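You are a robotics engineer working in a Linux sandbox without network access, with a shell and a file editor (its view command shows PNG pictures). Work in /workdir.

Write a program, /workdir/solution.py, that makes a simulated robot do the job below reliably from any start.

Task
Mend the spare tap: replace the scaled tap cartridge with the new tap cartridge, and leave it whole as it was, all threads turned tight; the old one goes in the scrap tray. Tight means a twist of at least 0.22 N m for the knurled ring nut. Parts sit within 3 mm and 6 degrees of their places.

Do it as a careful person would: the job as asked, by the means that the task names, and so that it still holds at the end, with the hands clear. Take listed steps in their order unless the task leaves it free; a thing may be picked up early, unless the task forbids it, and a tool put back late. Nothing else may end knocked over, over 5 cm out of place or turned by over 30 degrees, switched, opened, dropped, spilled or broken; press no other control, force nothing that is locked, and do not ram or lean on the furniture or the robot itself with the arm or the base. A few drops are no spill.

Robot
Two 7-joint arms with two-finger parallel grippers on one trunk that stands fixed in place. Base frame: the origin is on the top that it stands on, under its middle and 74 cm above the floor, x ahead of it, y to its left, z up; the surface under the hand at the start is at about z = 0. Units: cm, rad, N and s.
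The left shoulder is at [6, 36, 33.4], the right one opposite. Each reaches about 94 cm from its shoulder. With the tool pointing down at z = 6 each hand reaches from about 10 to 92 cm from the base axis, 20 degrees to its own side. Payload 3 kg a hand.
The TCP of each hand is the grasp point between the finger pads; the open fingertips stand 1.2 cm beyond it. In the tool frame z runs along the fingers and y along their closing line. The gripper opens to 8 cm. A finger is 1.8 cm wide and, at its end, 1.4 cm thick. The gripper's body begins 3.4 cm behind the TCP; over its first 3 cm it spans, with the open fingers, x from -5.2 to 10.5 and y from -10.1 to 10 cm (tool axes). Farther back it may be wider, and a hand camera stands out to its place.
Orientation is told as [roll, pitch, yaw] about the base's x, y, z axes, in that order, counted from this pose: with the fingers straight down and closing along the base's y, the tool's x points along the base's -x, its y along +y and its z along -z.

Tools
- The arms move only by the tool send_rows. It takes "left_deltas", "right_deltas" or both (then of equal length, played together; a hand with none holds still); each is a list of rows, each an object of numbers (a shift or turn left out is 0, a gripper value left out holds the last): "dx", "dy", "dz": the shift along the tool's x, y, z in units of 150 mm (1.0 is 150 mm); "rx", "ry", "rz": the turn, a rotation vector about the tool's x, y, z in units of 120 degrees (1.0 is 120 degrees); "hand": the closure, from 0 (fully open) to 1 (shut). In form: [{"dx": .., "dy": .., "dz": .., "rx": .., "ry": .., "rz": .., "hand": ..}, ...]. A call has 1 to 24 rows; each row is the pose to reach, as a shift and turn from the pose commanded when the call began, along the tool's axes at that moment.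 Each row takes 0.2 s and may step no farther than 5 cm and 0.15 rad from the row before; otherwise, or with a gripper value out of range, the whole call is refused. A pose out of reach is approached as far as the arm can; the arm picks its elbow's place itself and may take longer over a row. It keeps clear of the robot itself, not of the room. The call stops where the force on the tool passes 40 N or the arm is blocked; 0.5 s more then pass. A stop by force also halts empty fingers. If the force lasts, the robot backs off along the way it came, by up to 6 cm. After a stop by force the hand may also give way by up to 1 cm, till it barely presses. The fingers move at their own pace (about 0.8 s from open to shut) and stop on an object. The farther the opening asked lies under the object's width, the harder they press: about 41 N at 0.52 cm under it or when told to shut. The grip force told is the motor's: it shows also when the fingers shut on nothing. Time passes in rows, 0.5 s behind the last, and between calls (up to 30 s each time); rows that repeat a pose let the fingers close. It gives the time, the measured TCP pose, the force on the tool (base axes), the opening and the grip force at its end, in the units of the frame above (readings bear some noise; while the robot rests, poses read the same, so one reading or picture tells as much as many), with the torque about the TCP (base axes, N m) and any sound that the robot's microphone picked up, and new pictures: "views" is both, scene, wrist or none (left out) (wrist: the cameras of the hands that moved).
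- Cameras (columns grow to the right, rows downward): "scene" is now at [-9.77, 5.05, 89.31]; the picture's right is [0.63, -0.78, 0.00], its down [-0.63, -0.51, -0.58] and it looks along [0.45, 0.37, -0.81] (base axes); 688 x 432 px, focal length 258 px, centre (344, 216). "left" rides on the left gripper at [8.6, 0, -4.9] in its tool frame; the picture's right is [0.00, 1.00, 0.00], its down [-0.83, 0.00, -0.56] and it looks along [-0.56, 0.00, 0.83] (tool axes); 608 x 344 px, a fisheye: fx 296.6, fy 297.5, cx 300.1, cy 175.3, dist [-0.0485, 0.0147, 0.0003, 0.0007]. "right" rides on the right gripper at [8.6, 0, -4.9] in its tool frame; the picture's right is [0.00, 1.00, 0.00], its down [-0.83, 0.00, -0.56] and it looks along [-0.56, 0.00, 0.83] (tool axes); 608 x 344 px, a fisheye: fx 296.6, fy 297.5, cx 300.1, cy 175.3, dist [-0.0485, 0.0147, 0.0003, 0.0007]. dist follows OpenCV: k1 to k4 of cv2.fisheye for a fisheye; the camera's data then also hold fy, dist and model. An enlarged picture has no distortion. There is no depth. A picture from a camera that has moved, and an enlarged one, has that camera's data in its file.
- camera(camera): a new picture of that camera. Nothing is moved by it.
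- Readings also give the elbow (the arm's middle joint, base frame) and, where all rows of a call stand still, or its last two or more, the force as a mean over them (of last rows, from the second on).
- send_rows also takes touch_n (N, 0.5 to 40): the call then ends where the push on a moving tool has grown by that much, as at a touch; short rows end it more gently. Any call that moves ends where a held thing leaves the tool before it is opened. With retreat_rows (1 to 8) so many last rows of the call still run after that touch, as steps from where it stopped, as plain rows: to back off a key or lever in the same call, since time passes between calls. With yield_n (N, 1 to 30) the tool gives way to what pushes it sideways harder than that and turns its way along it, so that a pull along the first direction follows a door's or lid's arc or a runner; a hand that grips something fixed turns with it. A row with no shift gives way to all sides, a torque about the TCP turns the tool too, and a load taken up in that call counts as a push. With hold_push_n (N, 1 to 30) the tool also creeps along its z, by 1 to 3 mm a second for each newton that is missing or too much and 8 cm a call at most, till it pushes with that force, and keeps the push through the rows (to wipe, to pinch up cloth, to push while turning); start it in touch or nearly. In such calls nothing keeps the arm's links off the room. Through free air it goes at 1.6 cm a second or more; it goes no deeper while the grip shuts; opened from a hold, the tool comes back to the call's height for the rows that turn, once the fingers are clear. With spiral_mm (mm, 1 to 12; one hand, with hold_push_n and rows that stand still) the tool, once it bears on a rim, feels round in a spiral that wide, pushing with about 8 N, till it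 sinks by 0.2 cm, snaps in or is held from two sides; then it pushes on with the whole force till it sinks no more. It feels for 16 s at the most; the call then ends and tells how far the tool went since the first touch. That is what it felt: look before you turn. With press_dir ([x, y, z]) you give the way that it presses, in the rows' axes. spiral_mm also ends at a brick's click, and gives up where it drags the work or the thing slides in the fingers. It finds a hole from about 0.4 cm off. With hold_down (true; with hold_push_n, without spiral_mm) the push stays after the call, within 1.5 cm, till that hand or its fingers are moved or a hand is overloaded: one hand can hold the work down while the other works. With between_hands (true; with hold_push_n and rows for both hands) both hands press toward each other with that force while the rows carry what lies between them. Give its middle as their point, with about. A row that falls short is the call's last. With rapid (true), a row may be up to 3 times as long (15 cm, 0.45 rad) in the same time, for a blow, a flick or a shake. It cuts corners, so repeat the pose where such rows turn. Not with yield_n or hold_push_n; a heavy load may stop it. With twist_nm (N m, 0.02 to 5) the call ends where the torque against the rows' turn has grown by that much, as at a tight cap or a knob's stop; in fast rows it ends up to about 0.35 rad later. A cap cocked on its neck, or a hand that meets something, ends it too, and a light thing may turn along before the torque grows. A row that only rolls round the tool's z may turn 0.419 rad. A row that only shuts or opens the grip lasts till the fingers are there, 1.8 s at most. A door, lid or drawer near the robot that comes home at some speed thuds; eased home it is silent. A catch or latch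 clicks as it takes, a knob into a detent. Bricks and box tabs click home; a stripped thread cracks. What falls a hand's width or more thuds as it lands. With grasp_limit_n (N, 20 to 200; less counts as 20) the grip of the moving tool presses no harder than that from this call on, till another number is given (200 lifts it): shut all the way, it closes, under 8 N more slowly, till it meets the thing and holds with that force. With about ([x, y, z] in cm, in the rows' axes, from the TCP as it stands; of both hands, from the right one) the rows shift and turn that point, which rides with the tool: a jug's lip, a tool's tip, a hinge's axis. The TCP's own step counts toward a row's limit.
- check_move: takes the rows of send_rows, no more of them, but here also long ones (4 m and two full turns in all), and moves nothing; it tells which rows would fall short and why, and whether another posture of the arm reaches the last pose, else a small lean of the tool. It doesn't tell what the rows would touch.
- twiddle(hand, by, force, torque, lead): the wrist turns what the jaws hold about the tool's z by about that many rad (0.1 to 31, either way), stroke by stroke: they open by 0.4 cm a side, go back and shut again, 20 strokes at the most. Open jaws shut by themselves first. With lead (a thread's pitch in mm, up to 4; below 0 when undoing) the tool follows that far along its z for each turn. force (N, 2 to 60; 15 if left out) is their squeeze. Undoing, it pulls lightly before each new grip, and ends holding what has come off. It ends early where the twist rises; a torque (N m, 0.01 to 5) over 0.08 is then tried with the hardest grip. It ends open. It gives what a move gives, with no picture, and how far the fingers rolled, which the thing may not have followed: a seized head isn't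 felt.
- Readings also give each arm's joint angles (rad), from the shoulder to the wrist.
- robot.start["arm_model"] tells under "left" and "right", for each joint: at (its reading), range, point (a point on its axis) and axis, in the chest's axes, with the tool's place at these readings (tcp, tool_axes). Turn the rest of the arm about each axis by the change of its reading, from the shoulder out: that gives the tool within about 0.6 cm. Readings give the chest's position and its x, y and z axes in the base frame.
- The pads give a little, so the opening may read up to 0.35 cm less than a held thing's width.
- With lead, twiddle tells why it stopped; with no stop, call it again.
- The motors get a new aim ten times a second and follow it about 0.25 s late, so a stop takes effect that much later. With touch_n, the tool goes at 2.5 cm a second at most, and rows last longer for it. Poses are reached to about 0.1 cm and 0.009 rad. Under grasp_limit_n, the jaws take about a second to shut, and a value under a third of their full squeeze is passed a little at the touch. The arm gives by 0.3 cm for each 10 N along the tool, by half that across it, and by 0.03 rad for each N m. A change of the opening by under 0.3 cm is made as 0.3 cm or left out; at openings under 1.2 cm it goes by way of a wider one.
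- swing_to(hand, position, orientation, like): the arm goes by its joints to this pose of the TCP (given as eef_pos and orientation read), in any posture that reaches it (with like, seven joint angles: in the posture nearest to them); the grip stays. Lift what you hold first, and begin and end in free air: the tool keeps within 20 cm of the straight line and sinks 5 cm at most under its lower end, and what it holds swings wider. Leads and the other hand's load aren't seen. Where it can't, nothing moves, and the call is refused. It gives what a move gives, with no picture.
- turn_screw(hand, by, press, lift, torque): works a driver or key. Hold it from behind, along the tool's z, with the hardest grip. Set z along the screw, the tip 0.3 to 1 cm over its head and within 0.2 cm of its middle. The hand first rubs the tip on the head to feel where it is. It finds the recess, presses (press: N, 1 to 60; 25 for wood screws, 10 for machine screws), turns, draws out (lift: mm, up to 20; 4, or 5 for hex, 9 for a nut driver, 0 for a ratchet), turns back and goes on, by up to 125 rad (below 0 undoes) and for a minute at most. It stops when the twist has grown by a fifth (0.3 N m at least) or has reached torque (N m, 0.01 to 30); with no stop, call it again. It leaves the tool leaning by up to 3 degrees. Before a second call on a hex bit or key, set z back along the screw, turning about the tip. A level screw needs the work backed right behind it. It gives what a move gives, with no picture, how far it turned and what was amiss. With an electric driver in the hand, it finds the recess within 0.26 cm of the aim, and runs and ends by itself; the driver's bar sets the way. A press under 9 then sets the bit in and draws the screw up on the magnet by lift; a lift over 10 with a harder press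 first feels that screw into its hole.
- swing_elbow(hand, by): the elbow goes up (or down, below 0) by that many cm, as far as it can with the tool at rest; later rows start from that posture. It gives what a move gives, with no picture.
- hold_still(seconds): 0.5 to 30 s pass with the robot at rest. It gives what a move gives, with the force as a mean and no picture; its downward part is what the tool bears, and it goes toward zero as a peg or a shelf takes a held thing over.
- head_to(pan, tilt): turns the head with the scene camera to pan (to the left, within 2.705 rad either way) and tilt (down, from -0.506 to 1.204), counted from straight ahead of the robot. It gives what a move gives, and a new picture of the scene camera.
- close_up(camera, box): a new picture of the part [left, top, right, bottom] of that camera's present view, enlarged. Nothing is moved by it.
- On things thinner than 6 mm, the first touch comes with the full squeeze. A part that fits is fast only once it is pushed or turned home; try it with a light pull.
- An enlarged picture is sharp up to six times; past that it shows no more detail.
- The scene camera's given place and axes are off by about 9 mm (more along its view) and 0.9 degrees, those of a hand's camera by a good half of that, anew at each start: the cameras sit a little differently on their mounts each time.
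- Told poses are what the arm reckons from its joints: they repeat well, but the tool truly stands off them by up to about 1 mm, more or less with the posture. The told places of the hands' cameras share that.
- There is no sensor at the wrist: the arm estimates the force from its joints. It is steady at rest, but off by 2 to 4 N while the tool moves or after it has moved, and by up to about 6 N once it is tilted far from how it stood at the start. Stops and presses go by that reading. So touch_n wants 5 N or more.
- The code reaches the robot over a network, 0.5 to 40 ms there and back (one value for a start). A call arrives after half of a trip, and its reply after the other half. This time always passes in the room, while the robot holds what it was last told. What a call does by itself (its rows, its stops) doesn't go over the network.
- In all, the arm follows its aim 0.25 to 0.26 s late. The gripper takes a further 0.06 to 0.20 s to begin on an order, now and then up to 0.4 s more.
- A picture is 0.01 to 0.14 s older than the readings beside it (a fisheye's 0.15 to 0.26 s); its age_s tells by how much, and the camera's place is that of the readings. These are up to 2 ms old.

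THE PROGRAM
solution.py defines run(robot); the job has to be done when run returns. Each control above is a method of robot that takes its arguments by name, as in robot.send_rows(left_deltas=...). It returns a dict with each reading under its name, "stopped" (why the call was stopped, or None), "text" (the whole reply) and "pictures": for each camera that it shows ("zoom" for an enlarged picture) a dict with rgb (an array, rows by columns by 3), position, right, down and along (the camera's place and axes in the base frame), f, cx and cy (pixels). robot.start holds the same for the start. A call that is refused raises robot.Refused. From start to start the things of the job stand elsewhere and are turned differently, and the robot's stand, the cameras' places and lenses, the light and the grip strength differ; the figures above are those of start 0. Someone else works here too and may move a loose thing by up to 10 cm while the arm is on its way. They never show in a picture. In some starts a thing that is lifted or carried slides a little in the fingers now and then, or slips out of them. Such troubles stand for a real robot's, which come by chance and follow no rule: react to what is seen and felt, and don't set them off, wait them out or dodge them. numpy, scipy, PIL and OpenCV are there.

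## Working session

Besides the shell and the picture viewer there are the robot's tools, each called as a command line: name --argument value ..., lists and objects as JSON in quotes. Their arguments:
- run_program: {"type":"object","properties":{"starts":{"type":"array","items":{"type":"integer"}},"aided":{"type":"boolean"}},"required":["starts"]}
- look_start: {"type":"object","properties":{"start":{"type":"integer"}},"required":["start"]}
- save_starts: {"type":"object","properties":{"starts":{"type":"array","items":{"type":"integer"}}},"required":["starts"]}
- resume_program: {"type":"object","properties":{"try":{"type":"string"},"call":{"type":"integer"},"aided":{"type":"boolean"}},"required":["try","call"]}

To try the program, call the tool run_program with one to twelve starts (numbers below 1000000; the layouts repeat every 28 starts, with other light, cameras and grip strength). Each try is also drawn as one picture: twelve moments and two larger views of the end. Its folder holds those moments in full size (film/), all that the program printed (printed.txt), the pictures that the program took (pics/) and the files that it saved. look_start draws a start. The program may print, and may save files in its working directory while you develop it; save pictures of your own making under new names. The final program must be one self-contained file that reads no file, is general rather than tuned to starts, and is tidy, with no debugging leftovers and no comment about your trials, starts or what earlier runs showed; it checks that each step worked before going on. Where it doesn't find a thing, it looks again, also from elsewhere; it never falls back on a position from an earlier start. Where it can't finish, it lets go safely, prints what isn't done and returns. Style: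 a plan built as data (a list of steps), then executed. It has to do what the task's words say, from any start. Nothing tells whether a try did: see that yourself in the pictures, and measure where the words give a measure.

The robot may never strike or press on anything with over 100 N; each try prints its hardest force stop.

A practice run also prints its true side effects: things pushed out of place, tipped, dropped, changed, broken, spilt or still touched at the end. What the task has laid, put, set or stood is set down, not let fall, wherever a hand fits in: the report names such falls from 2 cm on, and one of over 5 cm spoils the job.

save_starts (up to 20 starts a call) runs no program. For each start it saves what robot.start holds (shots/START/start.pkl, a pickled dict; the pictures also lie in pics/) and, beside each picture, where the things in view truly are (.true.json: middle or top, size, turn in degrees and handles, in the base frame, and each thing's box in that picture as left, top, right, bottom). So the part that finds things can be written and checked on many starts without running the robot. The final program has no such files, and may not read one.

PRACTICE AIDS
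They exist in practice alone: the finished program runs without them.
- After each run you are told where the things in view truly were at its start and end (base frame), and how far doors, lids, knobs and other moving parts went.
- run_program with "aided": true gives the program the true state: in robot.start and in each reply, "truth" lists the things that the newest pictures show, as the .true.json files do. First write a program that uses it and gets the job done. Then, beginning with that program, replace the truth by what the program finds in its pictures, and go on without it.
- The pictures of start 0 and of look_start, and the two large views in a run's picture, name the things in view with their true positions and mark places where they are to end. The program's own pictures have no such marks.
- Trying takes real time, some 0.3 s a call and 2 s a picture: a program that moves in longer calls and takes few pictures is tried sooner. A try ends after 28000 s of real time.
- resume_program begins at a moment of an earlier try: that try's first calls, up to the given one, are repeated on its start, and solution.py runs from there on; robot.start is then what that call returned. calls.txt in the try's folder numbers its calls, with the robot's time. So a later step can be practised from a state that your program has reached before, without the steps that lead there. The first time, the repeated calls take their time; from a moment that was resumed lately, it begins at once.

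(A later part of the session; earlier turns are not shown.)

```bash
cd /workdir; cat src/f_find.py; sed -n 1,330p src/g_job.py
```

```text
# ---------------------------------------------------------------- finding things

SEEN = 0.19         # the least score of a fit that is believed


class Plan:
    """A square level patch, sampled in cells: what a picture shows there."""

    def __init__(self, centre, reach, cell):
        self.centre, self.ticks = np.array(centre, float), span(reach, cell)
        self.cell = self.ticks[1] - self.ticks[0]
        self.points = (grid(self.ticks, self.ticks, [0]) + centre).reshape(len(self.ticks), -1, 3)

    def of(self, view, image):
        return sample(image, view.project(self.points))

    def peaks(self, values, apart, count):
        """The highest local maxima, as (value, point)."""
        top = np.argwhere((values >= cv2.dilate(values, disc(apart / self.cell))) & (values > 0))
        top = sorted(map(tuple, top), key=lambda cell: -values[cell])[:count]
        return [(values[cell], self.points[cell]) for cell in top]


def find_dots(view, centre, reach):
    """Where the handle's red and blue dot lie on a level patch, or None."""
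    plan = Plan(centre, reach, 0.03)
    red, green, blue = np.moveaxis(plan.of(view, view.shade), 2, 0)
    ring = disc(15) - np.pad(disc(12), 3)
    spots = []
    for tint in (red - green, blue - red):
        tint = blur(tint, 1.0)
        spots.append([])
        for strength, point in plan.peaks(blur(tint, 2.0) - cv2.dilate(tint, ring) - 0.05, 0.4, 8):
            off = norm(plan.points - point, axis=2)
            edge = (np.median(tint[off < 0.13]) + np.median(tint[(off > 0.35) & (off < 0.45)])) / 2
            spots[-1].append((strength, plan.points[(off < 0.4) & (tint > edge)].mean(0)))
    pairs = [(a * b, one, other) for a, one in spots[0] for b, other in spots[1] if abs(norm(one - other) - 1) < 0.2]
    best = max(pairs, key=lambda pair: pair[0], default=(0,))
    return np.array(best[1:]) if best[0] > 0.02 else None


def pose_from_dots(red, blue):
    across = blue - red
    return pose((red + blue) / 2 - [0, 0, DOTS[0, 2]], np.arctan2(-across[0], across[1]))


def solve_mount(sightings, points):
    """The camera's offset from its told place, from level points seen in several views.

    sightings: (view, pixels of the points); points: a first guess, with the right heights.
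    Gives the offset, the points and the misfit in cm.
    """
    def unpack(values):
        return nudge(values[:6]), np.c_[values[6:].reshape(-1, 2), points[:, 2]]

    def misses(values):
        mount, places = unpack(values)
        errors = [values[:6] / [0.6, 0.6, 0.9, 0.009, 0.009, 0.009]]
        for view, pixels in sightings:
            view.frame = view.told @ mount
            errors.append((view.project(places) - pixels).ravel() / view.scale_at(places[0]) / 0.012)
        return np.concatenate(errors)

    best = least_squares(misses, np.r_[np.zeros(6), points[:, :2].ravel()]).x
    return (*unpack(best), 0.012 * np.sqrt(np.mean(misses(best)[6:] ** 2)))


def relief(views):
    """Points on whatever stands on the table, from the agreement of the first view with two close to it."""
    first = views[0]
    ahead = first.frame[:3, 2]
    plan, wide = (Plan(first.eye - ahead * first.eye[2] / ahead[2], reach, 0.25) for reach in (38, 48))
    layers = [np.dstack([wide.of(view, view.detail), wide.of(view, view.clear)]) for view in views]
    heights, scores = np.arange(-1.2, 24, 0.4), []
    for height in heights:
        cuts = []
        for view, layer in zip(views, layers):
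            near, grow = 1 - height / first.eye[2], view.eye[2] / (view.eye[2] - height)
            corner = view.eye + (first.eye + (plan.points[0, 0] - first.eye) * near - view.eye) * grow
            row, column, _ = (corner - wide.points[0, 0]) / wide.cell
            warp = np.array([[near * grow, 0, column], [0, near * grow, row]])
            cuts.append(cv2.warpAffine(layer, warp, plan.points.shape[:2], flags=cv2.WARP_INVERSE_MAP + 1))
        power = [blur(cut[..., 0] ** 2, 3) + 1e-4 for cut in cuts]
        scores.append(np.min([blur(cuts[i][..., 0] * cuts[i - 1][..., 0], 3) / np.sqrt(power[i] * power[i - 1])
                              * cuts[i][..., 1] for i in range(len(cuts))], 0))
    scores = np.array(scores)
    height, best = heights[scores.argmax(0)].astype(np.float32), scores.max(0)
    rival = np.where(np.abs(heights[:, None, None] - height) > 2.1, scores, 0).max(0)
    sure = (best > 0.75) & (best > rival + 0.06) & (height > 1.3) & (np.abs(cuts[0][..., 0]) > 0.025)
    sure &= np.abs(cv2.medianBlur(height, 5) - height) < 0.7
    points = first.eye + (plan.points[sure] - first.eye) * (1 - height[sure, None] / first.eye[2])
    close, around = (cKDTree(points).query_ball_point(points, radius, return_length=True) for radius in (1, 3))
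    return points[(close > 8) & (around > 4 * points[:, 2])]


def scan(views, shape, turn, plan, width):
    """For each cell of a plan, how well the views show a shape that is turned so and shifted there."""
    places = plan.points.reshape(-1, 3)
    scores = np.zeros(len(places))
    for view in views:
        tiles = np.round((places - plan.centre) @ [1, 1j, 0] / (0.3 * norm(view.eye - plan.centre)))
        for tile in np.unique(tiles):
            here = places[tiles == tile]
            frame = pose(here.mean(0)) @ turn
            points, tangents = shape.outline(view, frame, 70)
            if len(points):
                field = view.edges(max(round(width * view.scale_at(place_of(frame))), 1))
                pixels = view.project(carry(turn, points) + here[:, None])
                agree = response(field, pixels, trace(view, frame, points, tangents)[1])
                scores[tiles == tile] += agree.sum(1) / (len(points) + 10)
    return (scores / len(views)).reshape(plan.points.shape[:2])


def find_tray(views, centre, reach):
    """The pose of the red tray, or None."""
    plan = Plan(centre * [1, 1, 0] + [0, 0, 1.4], reach + 9, 0.25)
    votes = [plan.of(view, (np.clip((redness(view.shade) - 0.2) * 5, 0, 1) - 0.4) * view.clear) for view in views]
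    votes = np.sum(votes, 0) / np.maximum(np.sum([plan.of(view, view.clear) for view in views], 0), 1)
    window, best = Plan((0, 0, 0), 10, 0.25).points, (0.2, None)
    for yaw in np.arange(0, PI, 0.05):
        beside = Block(pose(yaw=yaw), TRAY_HALF, 0, 0).beside(window)
        kernel = np.float32(beside < 0) - np.float32((beside >= 0) & (beside < 1.2))
        for score, point in plan.peaks(cv2.filter2D(votes, -1, kernel / np.sum(beside < 0)), 5, 1):
            best = max(best, (score, pose(point * [1, 1, 0], yaw)), key=lambda pair: pair[0])
    return best[1]


def find_turn(views, part, frame):
    """The yaw of a standing part at which its key or lever shows best."""
    marks = Group([(Shape(boxes=[(at, half) for at, _, half in part.shape.boxes]), np.eye(4))], [(part.round, frame)])

    def evidence(turned):
        total = 0
        for view in views:
            field = view.edges(max(round(0.1 * view.scale_at(place_of(frame))), 1))
            total += np.sum(response(field, *trace(view, turned, *marks.outline(view, turned))) - 0.12)
        return total

    return max((frame @ pose(yaw=yaw) for yaw in np.arange(0, 2 * PI, 0.09)), key=evidence)


def colour_match(views, part, points):
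    """From 0.1 to 1: how well the colour round the points is that of the part."""
    if part.tint is None:
        return np.ones(points.shape[:-1])
    found = []
    for view in views:
        scale = view.scale_at(points.reshape(-1, 3).mean(0))
        near = cv2.dilate(blur(part.tint(view.tints), max(0.1 * scale, 1)), np.ones((int(3 * scale),) * 2, np.uint8))
        found.append(sample(near, view.project(points)))
    return np.clip((np.sort(found, 0)[len(found) // 2:].mean(0) - 0.25) / 0.45, 0.1, 1)


def fit_part(views, part, guess, freedom, screens):
    """A part's pose from a rough guess, whose turn about the part's axis may be wrong, as (score, pose)."""
    def fit(shape, start):
        return refine(views, Group([(shape, np.eye(4))], screens), start, freedom, pose(carry(start, part.middle)))

    fits = [fit(part.shape, guess)]
    if part.keyed:
        frame, score = fit(part.round, guess)
        if score > 0.12:
            fits.append(fit(part.shape, find_turn(views, part, frame)))
    frame, score = max(fits, key=lambda each: each[1])
    return score * colour_match(views, part, carry(frame, [part.middle]))[0] ** 0.5, frame


def guess_part(views, room, part, centre, reach, rests):
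    """Rough poses at which a part may rest near a point, the likeliest first."""
    cell = np.clip(reach / 15, 0.15, 0.3)
    plan = Plan(centre * [1, 1, 0], reach, cell)
    plan.points[..., 2] = room.ground(plan.points)
    middles = plan.points + 1.5 * UP
    vacant = np.min([thing.distance(middles) for thing in room.obstacles(part, tray=False)], 0) > 0.9
    weight = colour_match(views, part, middles) * vacant
    guesses = [(score, pose(place) @ rest) for rest in rests for score, place
               in plan.peaks(scan(views, part.round, rest, plan, 0.6 * cell) * weight, min(reach / 5, 2), 4)]
    return [frame for _, frame in sorted(guesses, key=lambda guess: -guess[0])]


def best_fit(fits):
    """The pose with the best score, or None if that is too poor to be believed."""
    return max([(SEEN, None), *fits], key=lambda fit: fit[0])[1]


# ---------------------------------------------------------------- what is known of the table

class Room:
    def __init__(self, hands):
        self.tap = self.tray = self.plan = self.bare = None
        self.mounted = [OLD, NUT, DOME, HANDLE]
        self.loose = {}                                 # the poses of the parts that are about on the table
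        self.lost = {}                                  # where parts that have to be searched for were last
        self.misses = []                                # (part, pose) where a close look did not show the part
        self.fixtures = [Block(pose((*hand.shoulder, 0)), (0, 0), 9.0, 30.0) for hand in hands]
        self.fixtures.append(Block(pose((-5, 0, 0)), (0, 0), 10.0, 30.0))           # the head's post

    def places(self):
        return {**{part: self.tap @ part.seat for part in self.mounted}, **self.loose}

    def solids(self, without=None):
        """The (shape, pose) of all that may hide a part."""
        return ([(shape, self.tap) for shape in (BODY, BASE, SPOUT)]
                + [(part.shape, frame) for part, frame in self.places().items() if part is not without])

    def stack(self):
        """The top of the tap, as it stands now."""
        return Group([(BODY, np.eye(4))] + [(part.shape, part.seat) for part in self.mounted], [(SPOUT, self.tap)])

    def obstacles(self, without=None, tray=True):
        tap = [Block(self.tap, BASE_HALF, 0, 2.1), Block(self.tap, (1.1, 6.8), 0, 0.9),
               Block(self.tap, (0, 0), 2.4, 11.2), Heap(carry(self.tap, SPOUT.creases[0]), 0.25)]
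        parts = [Heap(carry(frame, part.points), 0.25) for part, frame in self.places().items() if part is not without]
        if tray and self.tray is not None:
            parts += [Block(self.tray @ pose((*side * axis * TRAY_HALF, 0)), (1 - axis) * TRAY_HALF, 0.3, 2.3)
                      for axis in np.eye(2) for side in (1, -1)]
        return tap + self.fixtures + parts

    def in_tray(self, points, margin=0.0):
        return self.tray is not None and Block(self.tray, TRAY_HALF, 0, 0).beside(points) < -margin

    def missed(self, part, frame):
        return sum(other is part and apart(place, frame) < 1.5 for other, place in self.misses)

    def scrapped(self, part):
        return part in self.loose and self.in_tray(carry(self.loose[part], part.middle), 1.5)

    def ground(self, points):
        """The height of what a part would rest on."""
        return np.where(Block(self.tap, BASE_HALF, 0, 0).beside(points) < 0, 2.0, TRAY_FLOOR * self.in_tray(points))

    def chart(self, triples):
        """Note where the table is bare, and what else stands about."""
        self.plan = plan = Plan(place_of(self.tap), 36, 0.5)
        busy = [plan.of(view, blur(np.abs(view.detail), 1.5)) + 1 - plan.of(view, view.clear)
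                for triple in triples for view in triple]
        bare = (np.min(busy, 0) < 0.018) & np.logical_not(self.in_tray(plan.points))
        self.bare = cv2.distanceTransform(np.uint8(bare), cv2.DIST_L2, 5) * plan.cell
        points = np.concatenate([relief(triple) for triple in triples])
        known = [(thing.beside(points) < 2.0) & (points[:, 2] < thing.top + 3) for thing in self.obstacles()]
        points = points[~np.any(known, 0)]
        footed = sample(self.bare, (points - plan.points[0, 0])[:, 1::-1] / plan.cell) < 2.5
        if footed.any():        # what floats over the bare table, far from all else, is a false match
            self.fixtures.append(Heap(points[cKDTree(points[footed]).query(points)[0] < 6], 0.5))

    def way(self, hand, *goals):
        """The lowest way through goals that keeps the hand and its load clear of everything."""
        obstacles, points, way = self.obstacles(), hand.points(), []
        for start, goal in zip((hand.aim, *goals), goals):
            low, high = sorted((place_of(start)[2], place_of(goal)[2]))
            for level in np.arange(low, max(high, 44) + 1.5, 1.5):
                up, over = (raised(end, max(level - place_of(end)[2], 0)) for end in (start, goal))
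                poses = [up] + hand.route([over], 2.0, 0.2, start=up)
                if all(clearance(obstacles, carry(frame, points)) > 1.8 for frame in poses):
                    break
            way += [frame for frame, end in ((up, start), (over, goal)) if level > place_of(end)[2]] + [goal]
        return way


# ---------------------------------------------------------------- getting about

class Mover:
    REST = {'left': pose((30, 66, 50)), 'right': pose((50, -10, 42), 0.4)}
    OPEN = {'left': (38, 42, 26), 'right': (36, 6, 26)}         # where a hand can turn without meeting the other arm
    UPRIGHT = (0, 0, 0, 2.0, 0, 1.3, 0)                         # the usual posture of an arm
    TUCKED = (0.42, -0.97, -0.78, 2.12, -0.63, 1.78, -0.3)      # the left arm, with its shoulder out of the way
    HOVER = 8.0

    def __init__(self, robot):
        self.link = Link(robot)
        self.hands = self.right, self.left = Hand(self.link, 'right'), Hand(self.link, 'left')
        self.room = Room(self.hands)
        self.setbacks = 0                               # in the present step
        self.dice = np.random.default_rng(0)

    def other(self, hand):
        return self.left if hand is self.right else self.right

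    def ranked(self, options):
        """Options (cost, ...) with the cheapest first; after a setback the order is shaken, to try something else."""
        return sorted(options, key=lambda option: option[0] + self.dice.normal(0, 0.3 * self.setbacks))

    def find_way(self, hand, goal, *further):
        """A way to a goal that the arm can follow, and go on from through further poses; or None."""
        if hand.suits(goal, *further):
            for goals in ([goal], [pose(self.OPEN[hand.side], yaw_of(goal)), goal]):
                way = self.room.way(hand, *goals)
                if hand.reaches(*way, *further):
                    return way
        return None

    def travel(self, hand, goal):
        if hand.folded:
            hand.rise_to(36)
            hand.swing(self.REST[hand.side], self.UPRIGHT)
        hand.raise_elbow()
        way = self.find_way(hand, goal)
        if way is None:
            raise Setback(f'the {hand.side} hand finds no way')
        hand.move(*way)

    def withdraw(self, hand):
        rest = self.REST[hand.side]
        if apart(hand.aim, rest) > 1:
            self.travel(hand, rest)
            if hand is self.left:
                hand.swing(rest, self.TUCKED)

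    def vantages(self, hand, point, distance):
        """Move the hand's camera to one place after another from which it looks at a point."""
        taken = []
        while True:
            obstacles, options = self.room.obstacles(), []
            for yaw, pitch in grid(ALL_ROUND, (0.0, 0.3)):
                goal = pose(point, yaw) @ pitched(pitch)
                goal = goal @ pose(-carry(hand.camera, distance * UP))
                fresh = all(abs(wrap(yaw - other)) > 1.2 for other in taken)
                if fresh and hand.suits(goal) and clearance(obstacles, carry(goal, hand.points())) > 2:
                    options.append((0.3 * hand.turn_to(goal) + abs(pitch - 0.2), goal))
            goal = next((goal for _, goal in self.ranked(options)[:10] if self.find_way(hand, goal)), None)
            if goal is None:
                return
            self.travel(hand, goal)
            taken.append(yaw_of(goal))
            yield goal


# ---------------------------------------------------------------- looking

class Looker(Mover):
    def survey(self):
        """Find the tap, the tray, the new cartridge and all that is in the way."""
        room, hand = self.room, self.right
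        for each in self.hands:
            each.open()
            each.rise_to(43)
        self.left.swing(self.REST['left'], self.TUCKED)
        triples = [self.overview(24, 7, 0, 0.3)]
        for station in ((24, 27, 0, 0.3), (33, 20, 0.5, 0.5), (20, 18, 0, 0.1)):
            triples.append(self.overview(*station))
            if self.find_tap(triples[-2][:2] + triples[-1]):
                break
        else:
            raise Setback('the tap was not found')
        self.calibrate_on_dots()
        triples.append(self.overview(32, 44, 4.1, 0.55))
        views = [view for triple in triples for view in triple]
        for view in views:
            view.frame = view.told @ hand.mount
        room.tray = find_tray(views, place_of(room.tap), 35)
        found = best_fit(fit_part(views[::2], NEW, guess, RESTING, room.solids())
                         for guess in guess_part(views[::2], room, NEW, place_of(room.tap), 36, NEW.rests[:1]))
        if found is not None:
            room.loose[NEW] = found
        room.chart(triples)
        if room.tray is None:
            self.search_tray(hand, place_of(room.tap), 35)
        if found is None:
            room.lost[NEW] = place_of(room.tap)
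            self.search(NEW)

    def overview(self, x, y, yaw, pitch):
        """Three views from high up, a few cm apart."""
        hand, views = self.right, []
        for dx, dy in ((0, -6.5), (5, -3), (0, 0)):
            eye = pose((x + dx, y + dy, 46), yaw) @ pitched(pitch)
            hand.raise_elbow()
            hand.move(eye @ pose(-place_of(hand.camera)))
            views.append(hand.view())
        return views[::-1]

    def find_tap(self, views):
        plan = Plan((36, 22, 0), 28, 0.5)
        column = Shape([(0, 2), (2.35, 2), (2.35, 13), (1.9, 13.4)] + [(radius, 13.4 + z) for radius, z in HUB])
        for _, foot in plan.peaks(scan(views, column, np.eye(4), plan, 0.3), 3, 5):
            top = foot + carry(HANDLE.seat, DOTS.mean(0))
            dots = find_dots(self.right.zoom(top, 6), top, 3)
            if dots is not None:
                self.room.tap = pose_from_dots(*dots) @ inv(HANDLE.seat)
                return True
        return False

    def calibrate_on_dots(self):
        """Learn how the right camera sits, from the handle's dots seen from several sides."""
        room, hand = self.room, self.right
        dots = carry(room.tap @ HANDLE.seat, DOTS)
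        top, views, sightings = dots.mean(0), [], []
        for aside, height, yaw in ((0, 12, 0), (-3, 5, 0), (0, 6, PI / 2), (-3, 5, PI), (0, 12, PI),
                                   (0, 8, 2.4), (-3, 12, PI / 2), (0, 8, 0.8), (0, 8, -0.5)):
            hand.move(pose(top + [0, aside, height], yaw))
            views.append(hand.zoom(top, 0.7 * height))
            seen = find_dots(views[-1], top, 3)
            if seen is not None:
                sightings.append((views[-1], views[-1].project(seen)))
            if len(sightings) == 5:
                break
        hand.mount, dots, misfit = solve_mount(sightings, dots)
        if len(sightings) < 4 or misfit > 0.05:
            raise Setback("the handle's dots were not seen well from all sides")
        hand.calibrated = True
        for view in views:
            view.frame = view.told @ hand.mount
        room.tap = pose_from_dots(*dots) @ inv(HANDLE.seat)
        whole = Group([(BASE, np.eye(4)), (BODY, np.eye(4)), (DOME.shape, DOME.seat)],
                      [(SPOUT, room.tap), (HANDLE.shape, room.tap @ HANDLE.seat)])
        room.tap = refine(views, whole, room.tap, (0.3, 0.3, 0, 0, 0, 0.05))[0]
        hand.move(pose(top + 13 * UP, yaw_of(hand.aim)))

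    def calibrate_on_tap(self, hand):
        """Learn how a camera sits, from its view of the tap, whose place is known."""
        room = self.room
        whole = Group(room.stack().members + [(BASE, np.eye(4))], [(SPOUT, room.tap)])
        for _ in self.vantages(hand, carry(room.tap, 9 * UP), 23):
            view = hand.zoom(carry(room.tap, 9 * UP), 9)
            plan = Plan(place_of(room.tap), 2, 0.2)
            foot = plan.points.reshape(-1, 3)[scan([view], whole, pose(yaw=yaw_of(room.tap)), plan, 0.2).argmax()]
            seen, score = refine([view], whole, pose(foot, yaw_of(room.tap)), (0.6, 0.6, 0.9, 0.009, 0.009, 0.009),
                                 view.frame, reach=0.45)
            if score > SEEN:
                hand.mount, hand.calibrated = inv(view.told) @ room.tap @ inv(seen) @ view.frame, True
                return
        raise Setback(f'the {hand.side} camera did not find the tap')

    def engage(self, hand):
        """Give the table to one hand."""
        self.withdraw(self.other(hand))
        if not hand.calibrated:
            self.calibrate_on_tap(hand)

    def sight_tap(self, hand):
        """Renew the tap's axis from where the hand is."""
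        room = self.room
        view = hand.zoom(carry(room.tap, 13 * UP), 3.8)
        frame, score = refine([view], room.stack(), room.tap, (0.15, 0.15, 0, 0, 0, 0), reach=0.15)
        if score > SEEN and apart(frame, room.tap) < 0.3:
            room.tap = frame

    def sight_part(self, hand, part):
        """The pose of a loose part, seen from where the hand is; None if it is no longer near its place."""
        room, known = self.room, self.room.loose[part]
        middle = carry(known, part.middle)
        views, solids = [hand.zoom(middle, 6.5 if part.keyed else 4.5)], room.solids(part)
        rest = pose(-middle * [1, 1, 0] - room.ground(middle) * UP) @ known
        guesses = [known] + guess_part(views, room, part, middle, 2.5, [rest])
        return best_fit(fit_part(views, part, guess, RESTING, solids) for guess in guesses)

    def locate(self, hand, part):
        """Renew a loose part's pose, by a search if need be."""
        room, frame = self.room, self.sight_part(hand, part)
        if frame is None:
            room.misses.append((part, room.loose[part]))
            room.lost[part] = place_of(room.loose.pop(part))
            self.search(part)
        else:
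            room.loose[part] = frame

    def search(self, part):
        """Look for a lost part from several sides, near its last place at first and then farther off."""
        room = self.room
        for shift in ((0, 0), (-14, 0), (0, -18), (0, 18), (-14, -18), (-14, 18), (14, 0), (-14, -36), (4, -36)):
            centre, views = room.lost[part] * [1, 1, 0] + [*shift, 4], []
            for hand in self.hands:
                if len(views) < 2 and hand.arm_at(pose(centre))[0] < 1.15:
                    self.engage(hand)
                    views += [hand.zoom(centre, 17) for _ in islice(self.vantages(hand, centre, 31), 3 - len(views))]
            frame = self.find_fallen(views, part, centre) if views else None
            if frame is not None:
                room.loose[part] = frame
                del room.lost[part]
                return
        raise Failure(f'the {part.name} was not found')

    def find_fallen(self, views, part, centre):
        """A part may stand, lie, be upside down, or have dropped onto the tap."""
        room = self.room
        guesses = guess_part(views, room, part, centre, 13, part.rests)[:10]
        guesses += [raised(room.tap, height) for height in np.arange(part.seat[2, 3], TAP_TOP + 0.4, 0.7)]
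        fits = [fit_part(views, part, guess, FALLEN, room.solids(part)) for guess in guesses]
        frame = best_fit((score - 0.04 - 0.06 * room.missed(part, frame), frame) for score, frame in fits)
        if frame is not None and tilt_of(frame) < 0.12 and abs(frame[2, 3] - room.ground(place_of(frame))) < 0.35:
            frame = pose((*place_of(frame)[:2], room.ground(place_of(frame))), yaw_of(frame))
        return frame

    def search_tray(self, hand, centre, reach):
        views = []
        for _ in self.vantages(hand, centre * [1, 1, 0], 32):
            views.append(hand.view())
            tray = find_tray(views, centre, reach)
            if tray is not None:
                self.room.tray = tray
                return
        raise Failure('the scrap tray was not found')

    def sight_load(self, hand):
        """Renew the pose of a part in the fingers, where it may have slid. If it does not show, look higher up."""
        part = hand.part
        for rise in (0, 8):
            if rise:
                hand.move(raised(hand.aim, rise), step=1.0, touch_n=20)
            frame, view = hand.pose, hand.zoom(carry(hand.pose @ hand.load, UP * part.height / 2), 4.2)
            view.screens = view.screens[:1]
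            slid = [pose(by * frame[2, :3] * [-1, 0, -1]) for by in (0, 0.4, 0.8, 1.2, 1.6, -0.4)]
            askew = [pose((x, 0, z), lean=(0, pitch))
                     for x, z, pitch in grid(span(0.6, 0.6), (0, -0.6, -1.2), span(0.25, 0.25))]
            for changes in (slid, askew):
                seen = best_fit(refine([view], part.shape, frame @ change @ hand.gripped, HELD, frame)[::-1]
                                for change in changes)
                if seen is not None:
                    hand.load = inv(frame) @ seen
                    return
        raise Misheld(f'the {part.name} does not sit in the fingers as it should')
```

```bash
cd /workdir; sed -n 330,760p src/g_job.py; cat dev/hook.py
```

```text
# ---------------------------------------------------------------- picking up and setting down

class Handler(Looker):
    def leeway(self, hand, goal, width, obstacles):
        """The room that an open hand has at a pose and on its way in; 0 where it cannot be."""
        points = hand_points(width + 1.6)
        if carry(goal, points)[:, 2].min() < 0.2 + self.room.ground(place_of(goal)) or not hand.suits(goal):
            return 0.0
        return min(clearance(obstacles, carry(backed(goal, by), points)) for by in (0, 2, 4))

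    def grasps(self, hand, part, up, use):
        """A part's grasps of one use; those for mounting must also suit the hand over the tap."""
        seat = self.room.tap @ part.seat
        return [grasp for grasp in part.grasps(up, use)
                if use != MOUNT or not part.keyed or hand.suits(seat @ grasp.frame)]

    def choose_grasp(self, hand, part, use):
        """The best grasp of one use within the hand's reach, or None. Where there may be one, the hand is engaged."""
        room, options = self.room, []
        frame, obstacles = room.places()[part], room.fixtures if part in room.mounted else room.obstacles(part)
        for grasp in self.grasps(hand, part, frame[2, :3], use):
            goal = frame @ grasp.frame
            space = self.leeway(hand, goal, grasp.grip.width, obstacles)
            if space > 0.2:
                sight = np.linspace(carry(frame, part.middle), place_of(backed(goal, 4) @ hand.camera), 12)[3:]
                hidden = max(1.2 - clearance(obstacles, sight), 0)
                options.append((grasp.cost + 0.15 * hand.turn_to(goal) - min(space, 2) + 2 * hidden, grasp))
        for _, grasp in self.ranked(options)[:60]:
            self.engage(hand)
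            goal = frame @ grasp.frame
            if self.find_way(hand, backed(goal, self.HOVER), goal, raised(goal, 5)):
                return grasp
        return None

    def approach(self, hand, part, use):
        """Hover over a part, following it if it is moved. Gives the grasp, or None if this hand has none."""
        room = self.room
        for _ in range(4):
            grasp, frame = self.choose_grasp(hand, part, use), room.places()[part]
            if grasp is None:
                return None
            self.travel(hand, backed(frame @ grasp.frame, self.HOVER))
            there = hand.aim
            if part in room.mounted:
                self.sight_tap(hand)
            else:
                self.locate(hand, part)
            change = inv(frame) @ room.places()[part]
            if hand.aim is there and norm(place_of(change)) < 0.5 and tilt_of(change) < 0.15:
                if grasp.grip.yaws is None:
                    return grasp._replace(frame=pose(yaw=-yaw_of(change)) @ grasp.frame)
                if abs(yaw_of(change)) < 0.15:
                    return grasp
        raise Setback(f'the {part.name} does not stay in one place')

    def pick(self, hand, part, use):
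        """Grip a part and lift it. False if this hand has no grasp of that use for it."""
        room = self.room
        grasp = self.approach(hand, part, use)
        if grasp is None:
            return False
        frame = room.places()[part]
        goal = frame @ grasp.frame
        hand.width = grasp.grip.width
        hand.open(hand.width + 1.6)
        hand.settle(backed(goal, self.HOVER))
        hand.move(backed(goal, 2.6), step=1.0, touch_n=9)
        if part in room.loose:
            seen = self.sight_part(hand, part)
            if seen is None or apart(seen, frame) > 1.0:
                raise Setback(f'the {part.name} has been moved')
            shift = pose(place_of(seen) - place_of(frame))
            frame, goal = shift @ frame, shift @ goal
        hand.settle(backed(goal, 2.6))
        hand.move(goal, step=0.4, touch_n=9)
        hand.shut()
        if not hand.grips():
            raise Setback(f'the fingers missed the {part.name}')
        if part in room.mounted:
            self.lift_off(hand, part)
        else:
            del room.loose[part]
            hand.holds(part, inv(hand.pose) @ frame)
            hand.move(raised(hand.aim, 2.0), step=1.0, touch_n=20)
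        return True

    def lift_off(self, hand, part):
        """Draw a gripped part off the tap."""
        room = self.room
        rise = self.unscrew(hand) if part is NUT else 0.0
        hand.holds(part, pose(-UP * part.grips[0].height, yaw_of(inv(hand.aim) @ room.tap @ part.seat)))
        if hand.feel(raised(hand.aim, 0.8), 32, 0.2):
            hand.part = None
            raise Setback(f'the {part.name} does not come off')
        room.mounted.remove(part)
        hand.move(raised(hand.aim, part.entry - rise), step=1.0, touch_n=20)

    def regrip_nut(self, hand, rise, wrist, force):
        """Open, turn the wrist back to this angle and take the nut again, square on the tap's axis."""
        hand.open(hand.width + 1.4)
        hand.roll(hand.sense * (wrist - hand.wrist))
        hand.settle(pose(carry(self.room.tap @ NUT.seat, UP * (NUT.grips[0].height + rise)), yaw_of(hand.aim)))
        hand.shut(force)
        if not hand.grips():
            raise Setback('the fingers missed the ring nut')

    def unscrew(self, hand):
        """Turn the nut until a light pull lifts it; gives how high it then is over its seat."""
        low, high = hand.stroke
        rise = 0.0
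        for _ in range(9):
            self.regrip_nut(hand, rise, high, 200)
            start = hand.aim
            if rise > THREAD - 0.01:
                if not hand.feel(raised(start, 0.7), 12, 0.15):
                    return rise + 0.7
                hand.move(start)
            gain = min(PITCH * (high - low) / (2 * PI), THREAD - rise)
            if hand.roll(high - low, gain)['short']:
                raise Setback('the ring nut does not turn')
            rise += gain
        raise Setback('the ring nut does not come off')

    def hold(self, hand, part):
        """Get a part into one hand, fit for mounting. One that is ill placed for that is first put down better."""
        room = self.room
        for _ in range(6):
            if part in room.lost:
                self.search(part)
            holder = next((each for each in self.hands if each.part is part), None)
            if holder is None and self.pick(hand, part, MOUNT):
                return
            if holder is None and part in room.loose:
                holder = next((each for use in USES[1:] for each in self.hands if self.pick(each, part, use)), None)
            if holder is None:
                raise Setback(f'no hand can get at the {part.name}')
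            self.set_aside(holder, hand)
        raise Setback(f'the {part.name} could not be taken squarely')

    def choose_spot(self, hand, places, obstacles, serves=lambda spot: True):
        """The held part's pose at the best of some places (cost, point) where it can be put down, or None."""
        part, points, checks = hand.part, hand.points(2.0), 0
        rest = part.put_down(inv(hand.load), hand.width)[1]
        for _, place in self.ranked(places)[:250]:
            options = []
            for yaw in ALL_ROUND:
                spot = pose(place - carry(pose(yaw=yaw) @ rest, part.middle) * [1, 1, 0], yaw) @ rest
                goal = spot @ inv(hand.load)
                if hand.suits(goal):
                    foot = min(thing.beside(carry(spot, part.points)).min() for thing in obstacles)
                    space = min(clearance(obstacles, carry(goal, points)), foot)
                    strain = 0.25 * hand.turn_to(goal) + 3 * max(0.8 - hand.wrist_room(goal), 0)
                    if space > 0.7:
                        options.append((strain - space - 0.2 * min(foot, 6), spot, goal))
            for _, spot, goal in islice((option for option in self.ranked(options) if serves(option[1])), 2):
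                if self.find_way(hand, raised(goal, 4), goal, backed(goal, self.HOVER)):
                    return spot
                checks += 1
            if checks > 40:
                break
        return None

    def table_spot(self, hand, taker):
        """A pose for the held part on the bare table, from which the taker can get a better grasp of it."""
        room, part = self.room, hand.part
        obstacles = room.obstacles() + [Block(room.tray, (0, 0), 3.0, 8.8)] * (part is not OLD)
        cells, bare = room.plan.points[::3, ::3].reshape(-1, 3), room.bare[::3, ::3].ravel()
        free = np.min([thing.beside(cells) for thing in obstacles], 0)
        handy = (bare > 1.5) & (free > part.radius + 1) & (cells[:, 0] > 10)
        cells, bare = cells[handy], bare[handy]
        free = np.min([thing.beside(cells) - (5 if thing.top > 5 else 0) for thing in obstacles], 0)
        stretch = np.array([[each.arm_at(pose(cell))[0] for each in (hand, taker)] for cell in cells])
        costs = (0.12 * norm(cells - place_of(room.tap), axis=1) - 0.8 * np.minimum(free, 6)
                 - 1.5 * np.minimum(bare, 3.2) + 40 * np.maximum(np.abs(stretch - 0.68) - 0.2, 0).max(1)
                 + 0.4 * np.maximum(np.abs(cells[:, 0] - (room.tap[0, 3] + 20) / 2) - (room.tap[0, 3] - 12) / 2, 0))
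        use, rest = part.put_down(inv(hand.load), hand.width)
        better = self.grasps(taker, part, UP if use == STAND else rest[2, :3], use - 1)

        def serves(spot):
            frame = pose(place_of(spot) * [1, 1, 0], yaw_of(spot)) if use == STAND else spot
            return any(self.leeway(taker, frame @ each.frame, each.grip.width, obstacles) > 0.6 for each in better)

        places = list(zip(costs, cells))
        spot = self.choose_spot(hand, places, obstacles, serves)
        if spot is None:
            spot = self.choose_spot(hand, places, obstacles)
        if spot is None:
            raise Setback(f'there is no room for the {part.name}')
        return spot

    def set_down(self, hand, spot):
        """Lower the held part until it meets the table, let go, and see where it is."""
        room, part = self.room, hand.part
        self.sight_load(hand)
        goal = spot @ inv(hand.load)
        hand.move(raised(goal, 0.6), step=1.0, touch_n=8)
        for _ in range(2):
            touched = hand.feel(raised(goal, -0.6), 6, 0.12)
            over = place_of(hand.pose)[2] - place_of(goal)[2]
            if over < 0.3:
                break
        if not touched or over > 0.6:
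            raise Setback(f'the {part.name} did not come to rest')
        place = place_of(hand.pose @ hand.load)
        if tilt_of(spot) < 1:
            room.loose[part] = pose((*place[:2], room.ground(place)), yaw_of(spot))
        else:
            room.lost[part] = place
        hand.open(hand.gap + 2.0)
        hand.move(backed(hand.aim, self.HOVER), step=2.0)
        if part in room.loose:
            self.locate(hand, part)

    def set_aside(self, hand, taker):
        self.sight_load(hand)
        spot = self.table_spot(hand, taker)
        self.travel(hand, raised(spot @ inv(hand.load), 4))
        self.set_down(hand, spot)

    def let_go(self, hand):
        """Lower whatever the hand holds, however it lies in the fingers; onto the bare table if there is a way."""
        part = hand.part
        with suppress(Setback):
            self.travel(hand, raised(self.table_spot(hand, self.right) @ inv(hand.load), 5))
        hand.feel(raised(hand.aim, 1.0 - place_of(hand.aim)[2]), 6, 0.2)
        self.room.lost[part] = place_of(hand.pose)
        hand.open(hand.gap + 2.0)
        hand.move(raised(hand.aim, 10), step=2.0)


# ---------------------------------------------------------------- the job

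class Job(Handler):
    def take_off(self, part):
        self.hold(self.right, part)
        self.set_aside(self.right, self.right)

    def scrap(self, part):
        room = self.room
        for hand in self.hands:
            if self.setbacks > 2 and room.scrapped(part):
                return
            self.hold(hand, part)
            self.sight_load(hand)
            spot = self.reach_tray(hand)
            if spot is not None:
                self.set_down(hand, spot)
                if room.scrapped(part):
                    return
        raise Setback(f'the {part.name} is not in the tray')

    def reach_tray(self, hand):
        """Carry the held part to a spot over the tray, wherever that now is. None if the hand cannot get there."""
        room = self.room
        for _ in range(4):
            before = room.tray
            places = [(np.hypot(x, 2 * y), carry(before, (x, y, TRAY_FLOOR)))
                      for x, y in grid(span(3.4, 1.7), span(1.7, 1.7))]
            spot = self.choose_spot(hand, places, room.obstacles())
            if spot is None:
                return None
            self.travel(hand, raised(spot @ inv(hand.load), 4))
            tray = find_tray([hand.view()], place_of(before), 12)
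            if tray is not None and apart(tray, before) < 0.8:
                return spot
            self.search_tray(hand, place_of(before), 14)
        raise Setback('the tray does not stay in one place')

    def mount(self, part):
        room, hand = self.room, self.right
        self.hold(hand, part)
        self.sight_load(hand)
        seat = raised(part.seat, THREAD if part is NUT else 0)
        if not part.keyed:
            wrist = hand.stroke[0] if part is NUT else np.clip(hand.wrist, -2.5, 1)
            seat = seat @ pose(yaw=hand.sense * (wrist - hand.wrist_at(room.tap @ seat @ inv(hand.load))))
        entry = part.seat[2, 3] + part.entry - seat[2, 3]
        self.travel(hand, raised(room.tap @ seat @ inv(hand.load), entry + 2.0))
        self.sight_load(hand)
        self.sight_tap(hand)
        goal = room.tap @ seat @ inv(hand.load)
        hand.move(raised(goal, entry + 0.4), step=1.0)
        hand.settle(raised(goal, entry + 0.4))
        self.link.heard = ''
        self.insert(hand, room.tap @ seat)
        if part is DOME:
            self.snap_home(hand)
        if part is NUT:
            self.screw_home(hand)
        else:
            room.mounted.append(part)
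        hand.open(hand.width + 2.0)
        hand.move(raised(hand.aim, 7.0), step=2.0)
        self.check_seat(hand, part)

    def insert(self, hand, seat):
        """Lower a part into its place; where it catches, feel round for the way in."""
        goal, slack = seat @ inv(hand.load), 0.3 if hand.part is NUT else 0.7
        for _ in range(3):
            hand.feel(raised(goal, -0.4), 6, 0.25)
            if hand.pose[2, 3] - goal[2, 3] > 0.3:
                hand.press(8, spiral_mm=3)
            if hand.pose[2, 3] - goal[2, 3] < slack:
                return
            self.sight_load(hand)
            goal[:3, 3] = *place_of(hand.pose)[:2], place_of(seat @ inv(hand.load))[2]
        raise Setback(f'the {hand.part.name} does not go into its place')

    def snap_home(self, hand):
        for force, options in ((22, {}), (30, {}), (30, {'spiral_mm': 1.5})):
            hand.press(force, **options)
            if 'snap' in self.link.heard:
                return
        raise Setback(f'the {hand.part.name} does not snap on')

    def screw_home(self, hand):
        """Start the nut under a light push, run it down, and tighten it."""
        low, high = hand.stroke
        turned = high - hand.wrist
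        hand.roll(-turned, step=0.3, hold_push_n=6)
        self.room.mounted.append(NUT)
        for _ in range(9):
            rise = max(THREAD - PITCH * turned / (2 * PI), 0)
            self.regrip_nut(hand, rise, low, 27)
            stiff = hand.roll(low - high, -min(PITCH * (high - low) / (2 * PI), rise), twist_nm=0.35)['stopped']
            turned += hand.wrist - low
            if (stiff and turned > 15 or turned > 22) and self.tighten(hand) > TIGHT:
                return
        raise Setback('the ring nut does not come tight')

    def tighten(self, hand):
        """Turn on in small steps, in which the pads slip over a tight nut's knurl. Gives the twist that it bore."""
        self.regrip_nut(hand, 0, -2.0, 32)
        twists, gaps = [hand.read('wrist_torque')[2]], []
        for _ in range(10):
            hand.roll(-0.08)
            twists.append(hand.read('wrist_torque')[2])
            gaps.append(hand.gap)
        hand.open(hand.width + 2.0)
        idle = (twists[0] + hand.read('wrist_torque')[2]) / 2
        return np.sort(twists)[-3:].mean() - idle if np.ptp(gaps) > 0.05 else 0.0

    def check_seat(self, hand, part):
        """See that a part sits level and at its height on the tap."""
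        room = self.room
        seat = room.tap @ part.seat
        view = hand.zoom(carry(seat, UP * (part.height - 1.5)), 4.0)
        frame, score = refine([view], part.among(room.solids(part)), seat, part.limit((0.02, 0.02, 0.3, 0.03, 0.03, 0.05)))
        off = inv(seat) @ frame
        if score < SEEN or norm(place_of(off)) > 0.28 or tilt_of(off) > 0.08 or abs(yaw_of(off)) > 0.08:
            raise Setback(f'the {part.name} is not on its seat')

    def clear_away(self):
        for hand in self.hands:
            self.withdraw(hand)

    def come_free(self, misheld):
        """After a setback: back off, and take note of a part that fell or has to be put down."""
        for hand in sorted(self.hands, key=lambda each: each.part is not None):
            self.link.call('hold_still', seconds=1.0)
            hand.aim = hand.pose
            if hand.part and hand.gap < 0.25:
                self.room.lost[hand.part] = place_of(hand.pose)
                hand.part = None
            if hand.part is None:
                hand.open(min(max(hand.gap, hand.width + 1.4), 8))
            else:
                misheld, hand.width = misheld or not hand.grips(), hand.gap
            if place_of(hand.aim)[2] < 24 or tilt_of(hand.aim) > 0.6:
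                hand.feel(backed(hand.aim, 6), 25, 1.0)
            if hand.part and misheld:
                self.let_go(hand)

    def attempt(self, step):
        trouble = None
        for self.setbacks in range(6):
            try:
                if trouble:
                    self.come_free(isinstance(trouble, Misheld))
                return step.action(self, *step.parts)
            except Setback as setback:
                print(f'{step.title}: {setback}')
                trouble = setback
        raise Failure('it went wrong too often')

    def give_up(self):
        """Leave nothing in the fingers, and the hands clear."""
        for action in (lambda: self.come_free(True), self.clear_away):
            with suppress(Setback):
                if self.room.bare is not None:
                    action()


Step = namedtuple('Step', 'title action parts', defaults=[()])

PLAN = [
    Step('look the table over', Job.survey),
    Step('take the handle off', Job.take_off, [HANDLE]),
    Step('take the dome cover off', Job.take_off, [DOME]),
    Step('unscrew the ring nut', Job.take_off, [NUT]),
    Step('put the scaled cartridge in the scrap tray', Job.scrap, [OLD]),
    Step('put the new cartridge in', Job.mount, [NEW]),
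    Step('screw the ring nut on tight', Job.mount, [NUT]),
    Step('press the dome cover on', Job.mount, [DOME]),
    Step('put the handle on', Job.mount, [HANDLE]),
    Step('take the hands away', Job.clear_away),
]


def run(robot):
    job = Job(robot)
    for number, step in enumerate(PLAN):
        try:
            job.attempt(step)
        except Failure as failure:
            job.give_up()
            print(f'Stopped: {failure}. Not done: ' + '; '.join(rest.title for rest in PLAN[number:]))
            return
    print('The tap is mended.')


# ======== development hooks
import pickle, hashlib, traceback, time, functools
LOG, EV, T0, STACK, CUR = [], [], time.time(), [], {}
np.set_printoptions(precision=2, suppress=True, linewidth=200)
_call = Link.call
def _logged(self, name, **a):
    r = _call(self, name, **a)
    rec = {k: v for k, v in r.items() if k != 'pictures'}
    rec['pictures'] = {k: dict({a_: b for a_, b in p.items() if a_ != 'rgb'}, md5=hashlib.md5(np.ascontiguousarray(p['rgb']).tobytes()).hexdigest()) for k, p in (r.get('pictures') or {}).items()}
    LOG.append(dict(n=len(LOG) + 1, name=name, args=a, tag='/'.join(STACK), reply=rec, real=time.time() - T0, state=_state()))
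    return r
Link.call = _logged
def _state():
    j = CUR.get('job')
    if j is None or not hasattr(j, 'room'): return None
    return dict(tap=j.room.tap, tray=j.room.tray, loose={p.name: f for p, f in j.room.loose.items()}, mounted=[p.name for p in j.room.mounted], lost={p.name: f for p, f in j.room.lost.items()},
                hands={h.side: dict(aim=h.aim, pose=h.pose, gap=h.gap, mount=h.mount, cast=h.cast, part=h.part and h.part.name, load=h.load) for h in j.hands})
def _wrap(name):
    f = getattr(Job, name)
    @functools.wraps(f)
    def g(self, *a, **k):
        CUR['job'] = self; STACK.append(name + ''.join(':' + (x.name if isinstance(x, Part) else x.side) for x in a if isinstance(x, (Part, Hand)))); n0 = len(LOG); f0 = len(FITS); t = time.process_time(); err = None
        res = None
        try:
            res = f(self, *a, **k); return res
        except Exception as e: err = repr(e); raise
        finally:
            EV.append(dict(name=STACK[-1], path='/'.join(STACK), n0=n0, n=len(LOG), cpu=time.process_time() - t, err=err, state=_state(), clock=self.right.link.reading['clock'], res=res if isinstance(res, (float, bool, np.ndarray)) else None, fits=FITS[f0:])); STACK.pop()
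    setattr(Job, name, g)
FITS = []
_refine = refine
def refine(*a, **k):
    r = _refine(*a, **k); FITS.append(round(float(r[1]), 2)); return r
for _n in [n for c in Job.__mro__[:-1] for n, f in vars(c).items() if callable(f) and n not in ('__init__', 'ranked', 'find_way', 'vantages', 'other', 'leeway', 'grasps', 'attempt')]: _wrap(_n)
PLAN = [s._replace(action=getattr(Job, s.action.__name__)) for s in PLAN]
_run = run
def run(robot):
    try: _run(robot)
    except Exception: print(traceback.format_exc()[-600:])
    print('real', round(time.time() - T0))
    pickle.dump(LOG, open('log.pkl', 'wb')); pickle.dump(EV, open('ev.pkl', 'wb'))
    j = CUR['job']; pickle.dump(dict(bare=j.room.bare, pts=j.room.fixtures[-1].tree.data if len(j.room.fixtures) > 3 else None), open('room.pkl', 'wb'))

# ---- injected drops
INJECT = __INJECT__
_travel = Job.travel
def _inject(self, hand, goal):
    if 'plan' not in CUR:
        rng = CUR['rng'] = np.random.default_rng(int(hashlib.md5(np.ascontiguousarray(self.right.lens['rgb']).tobytes()).hexdigest()[:8], 16))
        CUR['plan'] = {int(k): INJECT[rng.integers(len(INJECT))] for k in rng.choice(8, 2, replace=False)}; CUR['k'] = 0; CUR['done'] = set()
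    key = STACK[0] if STACK else ''
    if hand.part and key not in CUR['done'] and 'let_go' not in '/'.join(STACK):
        CUR['done'].add(key); mode = CUR['plan'].get(CUR['k']); CUR['k'] += 1; rng = CUR['rng']
        if mode:
            part = hand.part; way = self.find_way(hand, goal)
            if mode == 'tilt':
                spot = self.table_spot(hand, self.right); g = raised(spot @ inv(hand.load), 9); _travel(self, hand, g)
                for a in (1.5, 1.3, 1.1, 0.9, 0.7):
                    t = g @ pitched(a)
                    if hand.reaches(t) and clearance(self.room.obstacles(), carry(t, hand.points())) > 1: hand.move(t); break
            else:
                poses = hand.route(way, 2.0); hand.play(poses[:max(1, int(rng.uniform(0.1, 1) * len(poses)))][::1])
            print('INJECT', mode, part.name, len(LOG), place_of(hand.pose), round(tilt_of(hand.pose), 1))
            hand.part = None; hand.open(min(hand.gap + 1.5, 8)); hand.shut(); hand.part = part
            raise Setback(f'the {part.name} left the fingers')
    return _travel(self, hand, goal)
if INJECT: Job.travel = _inject
```

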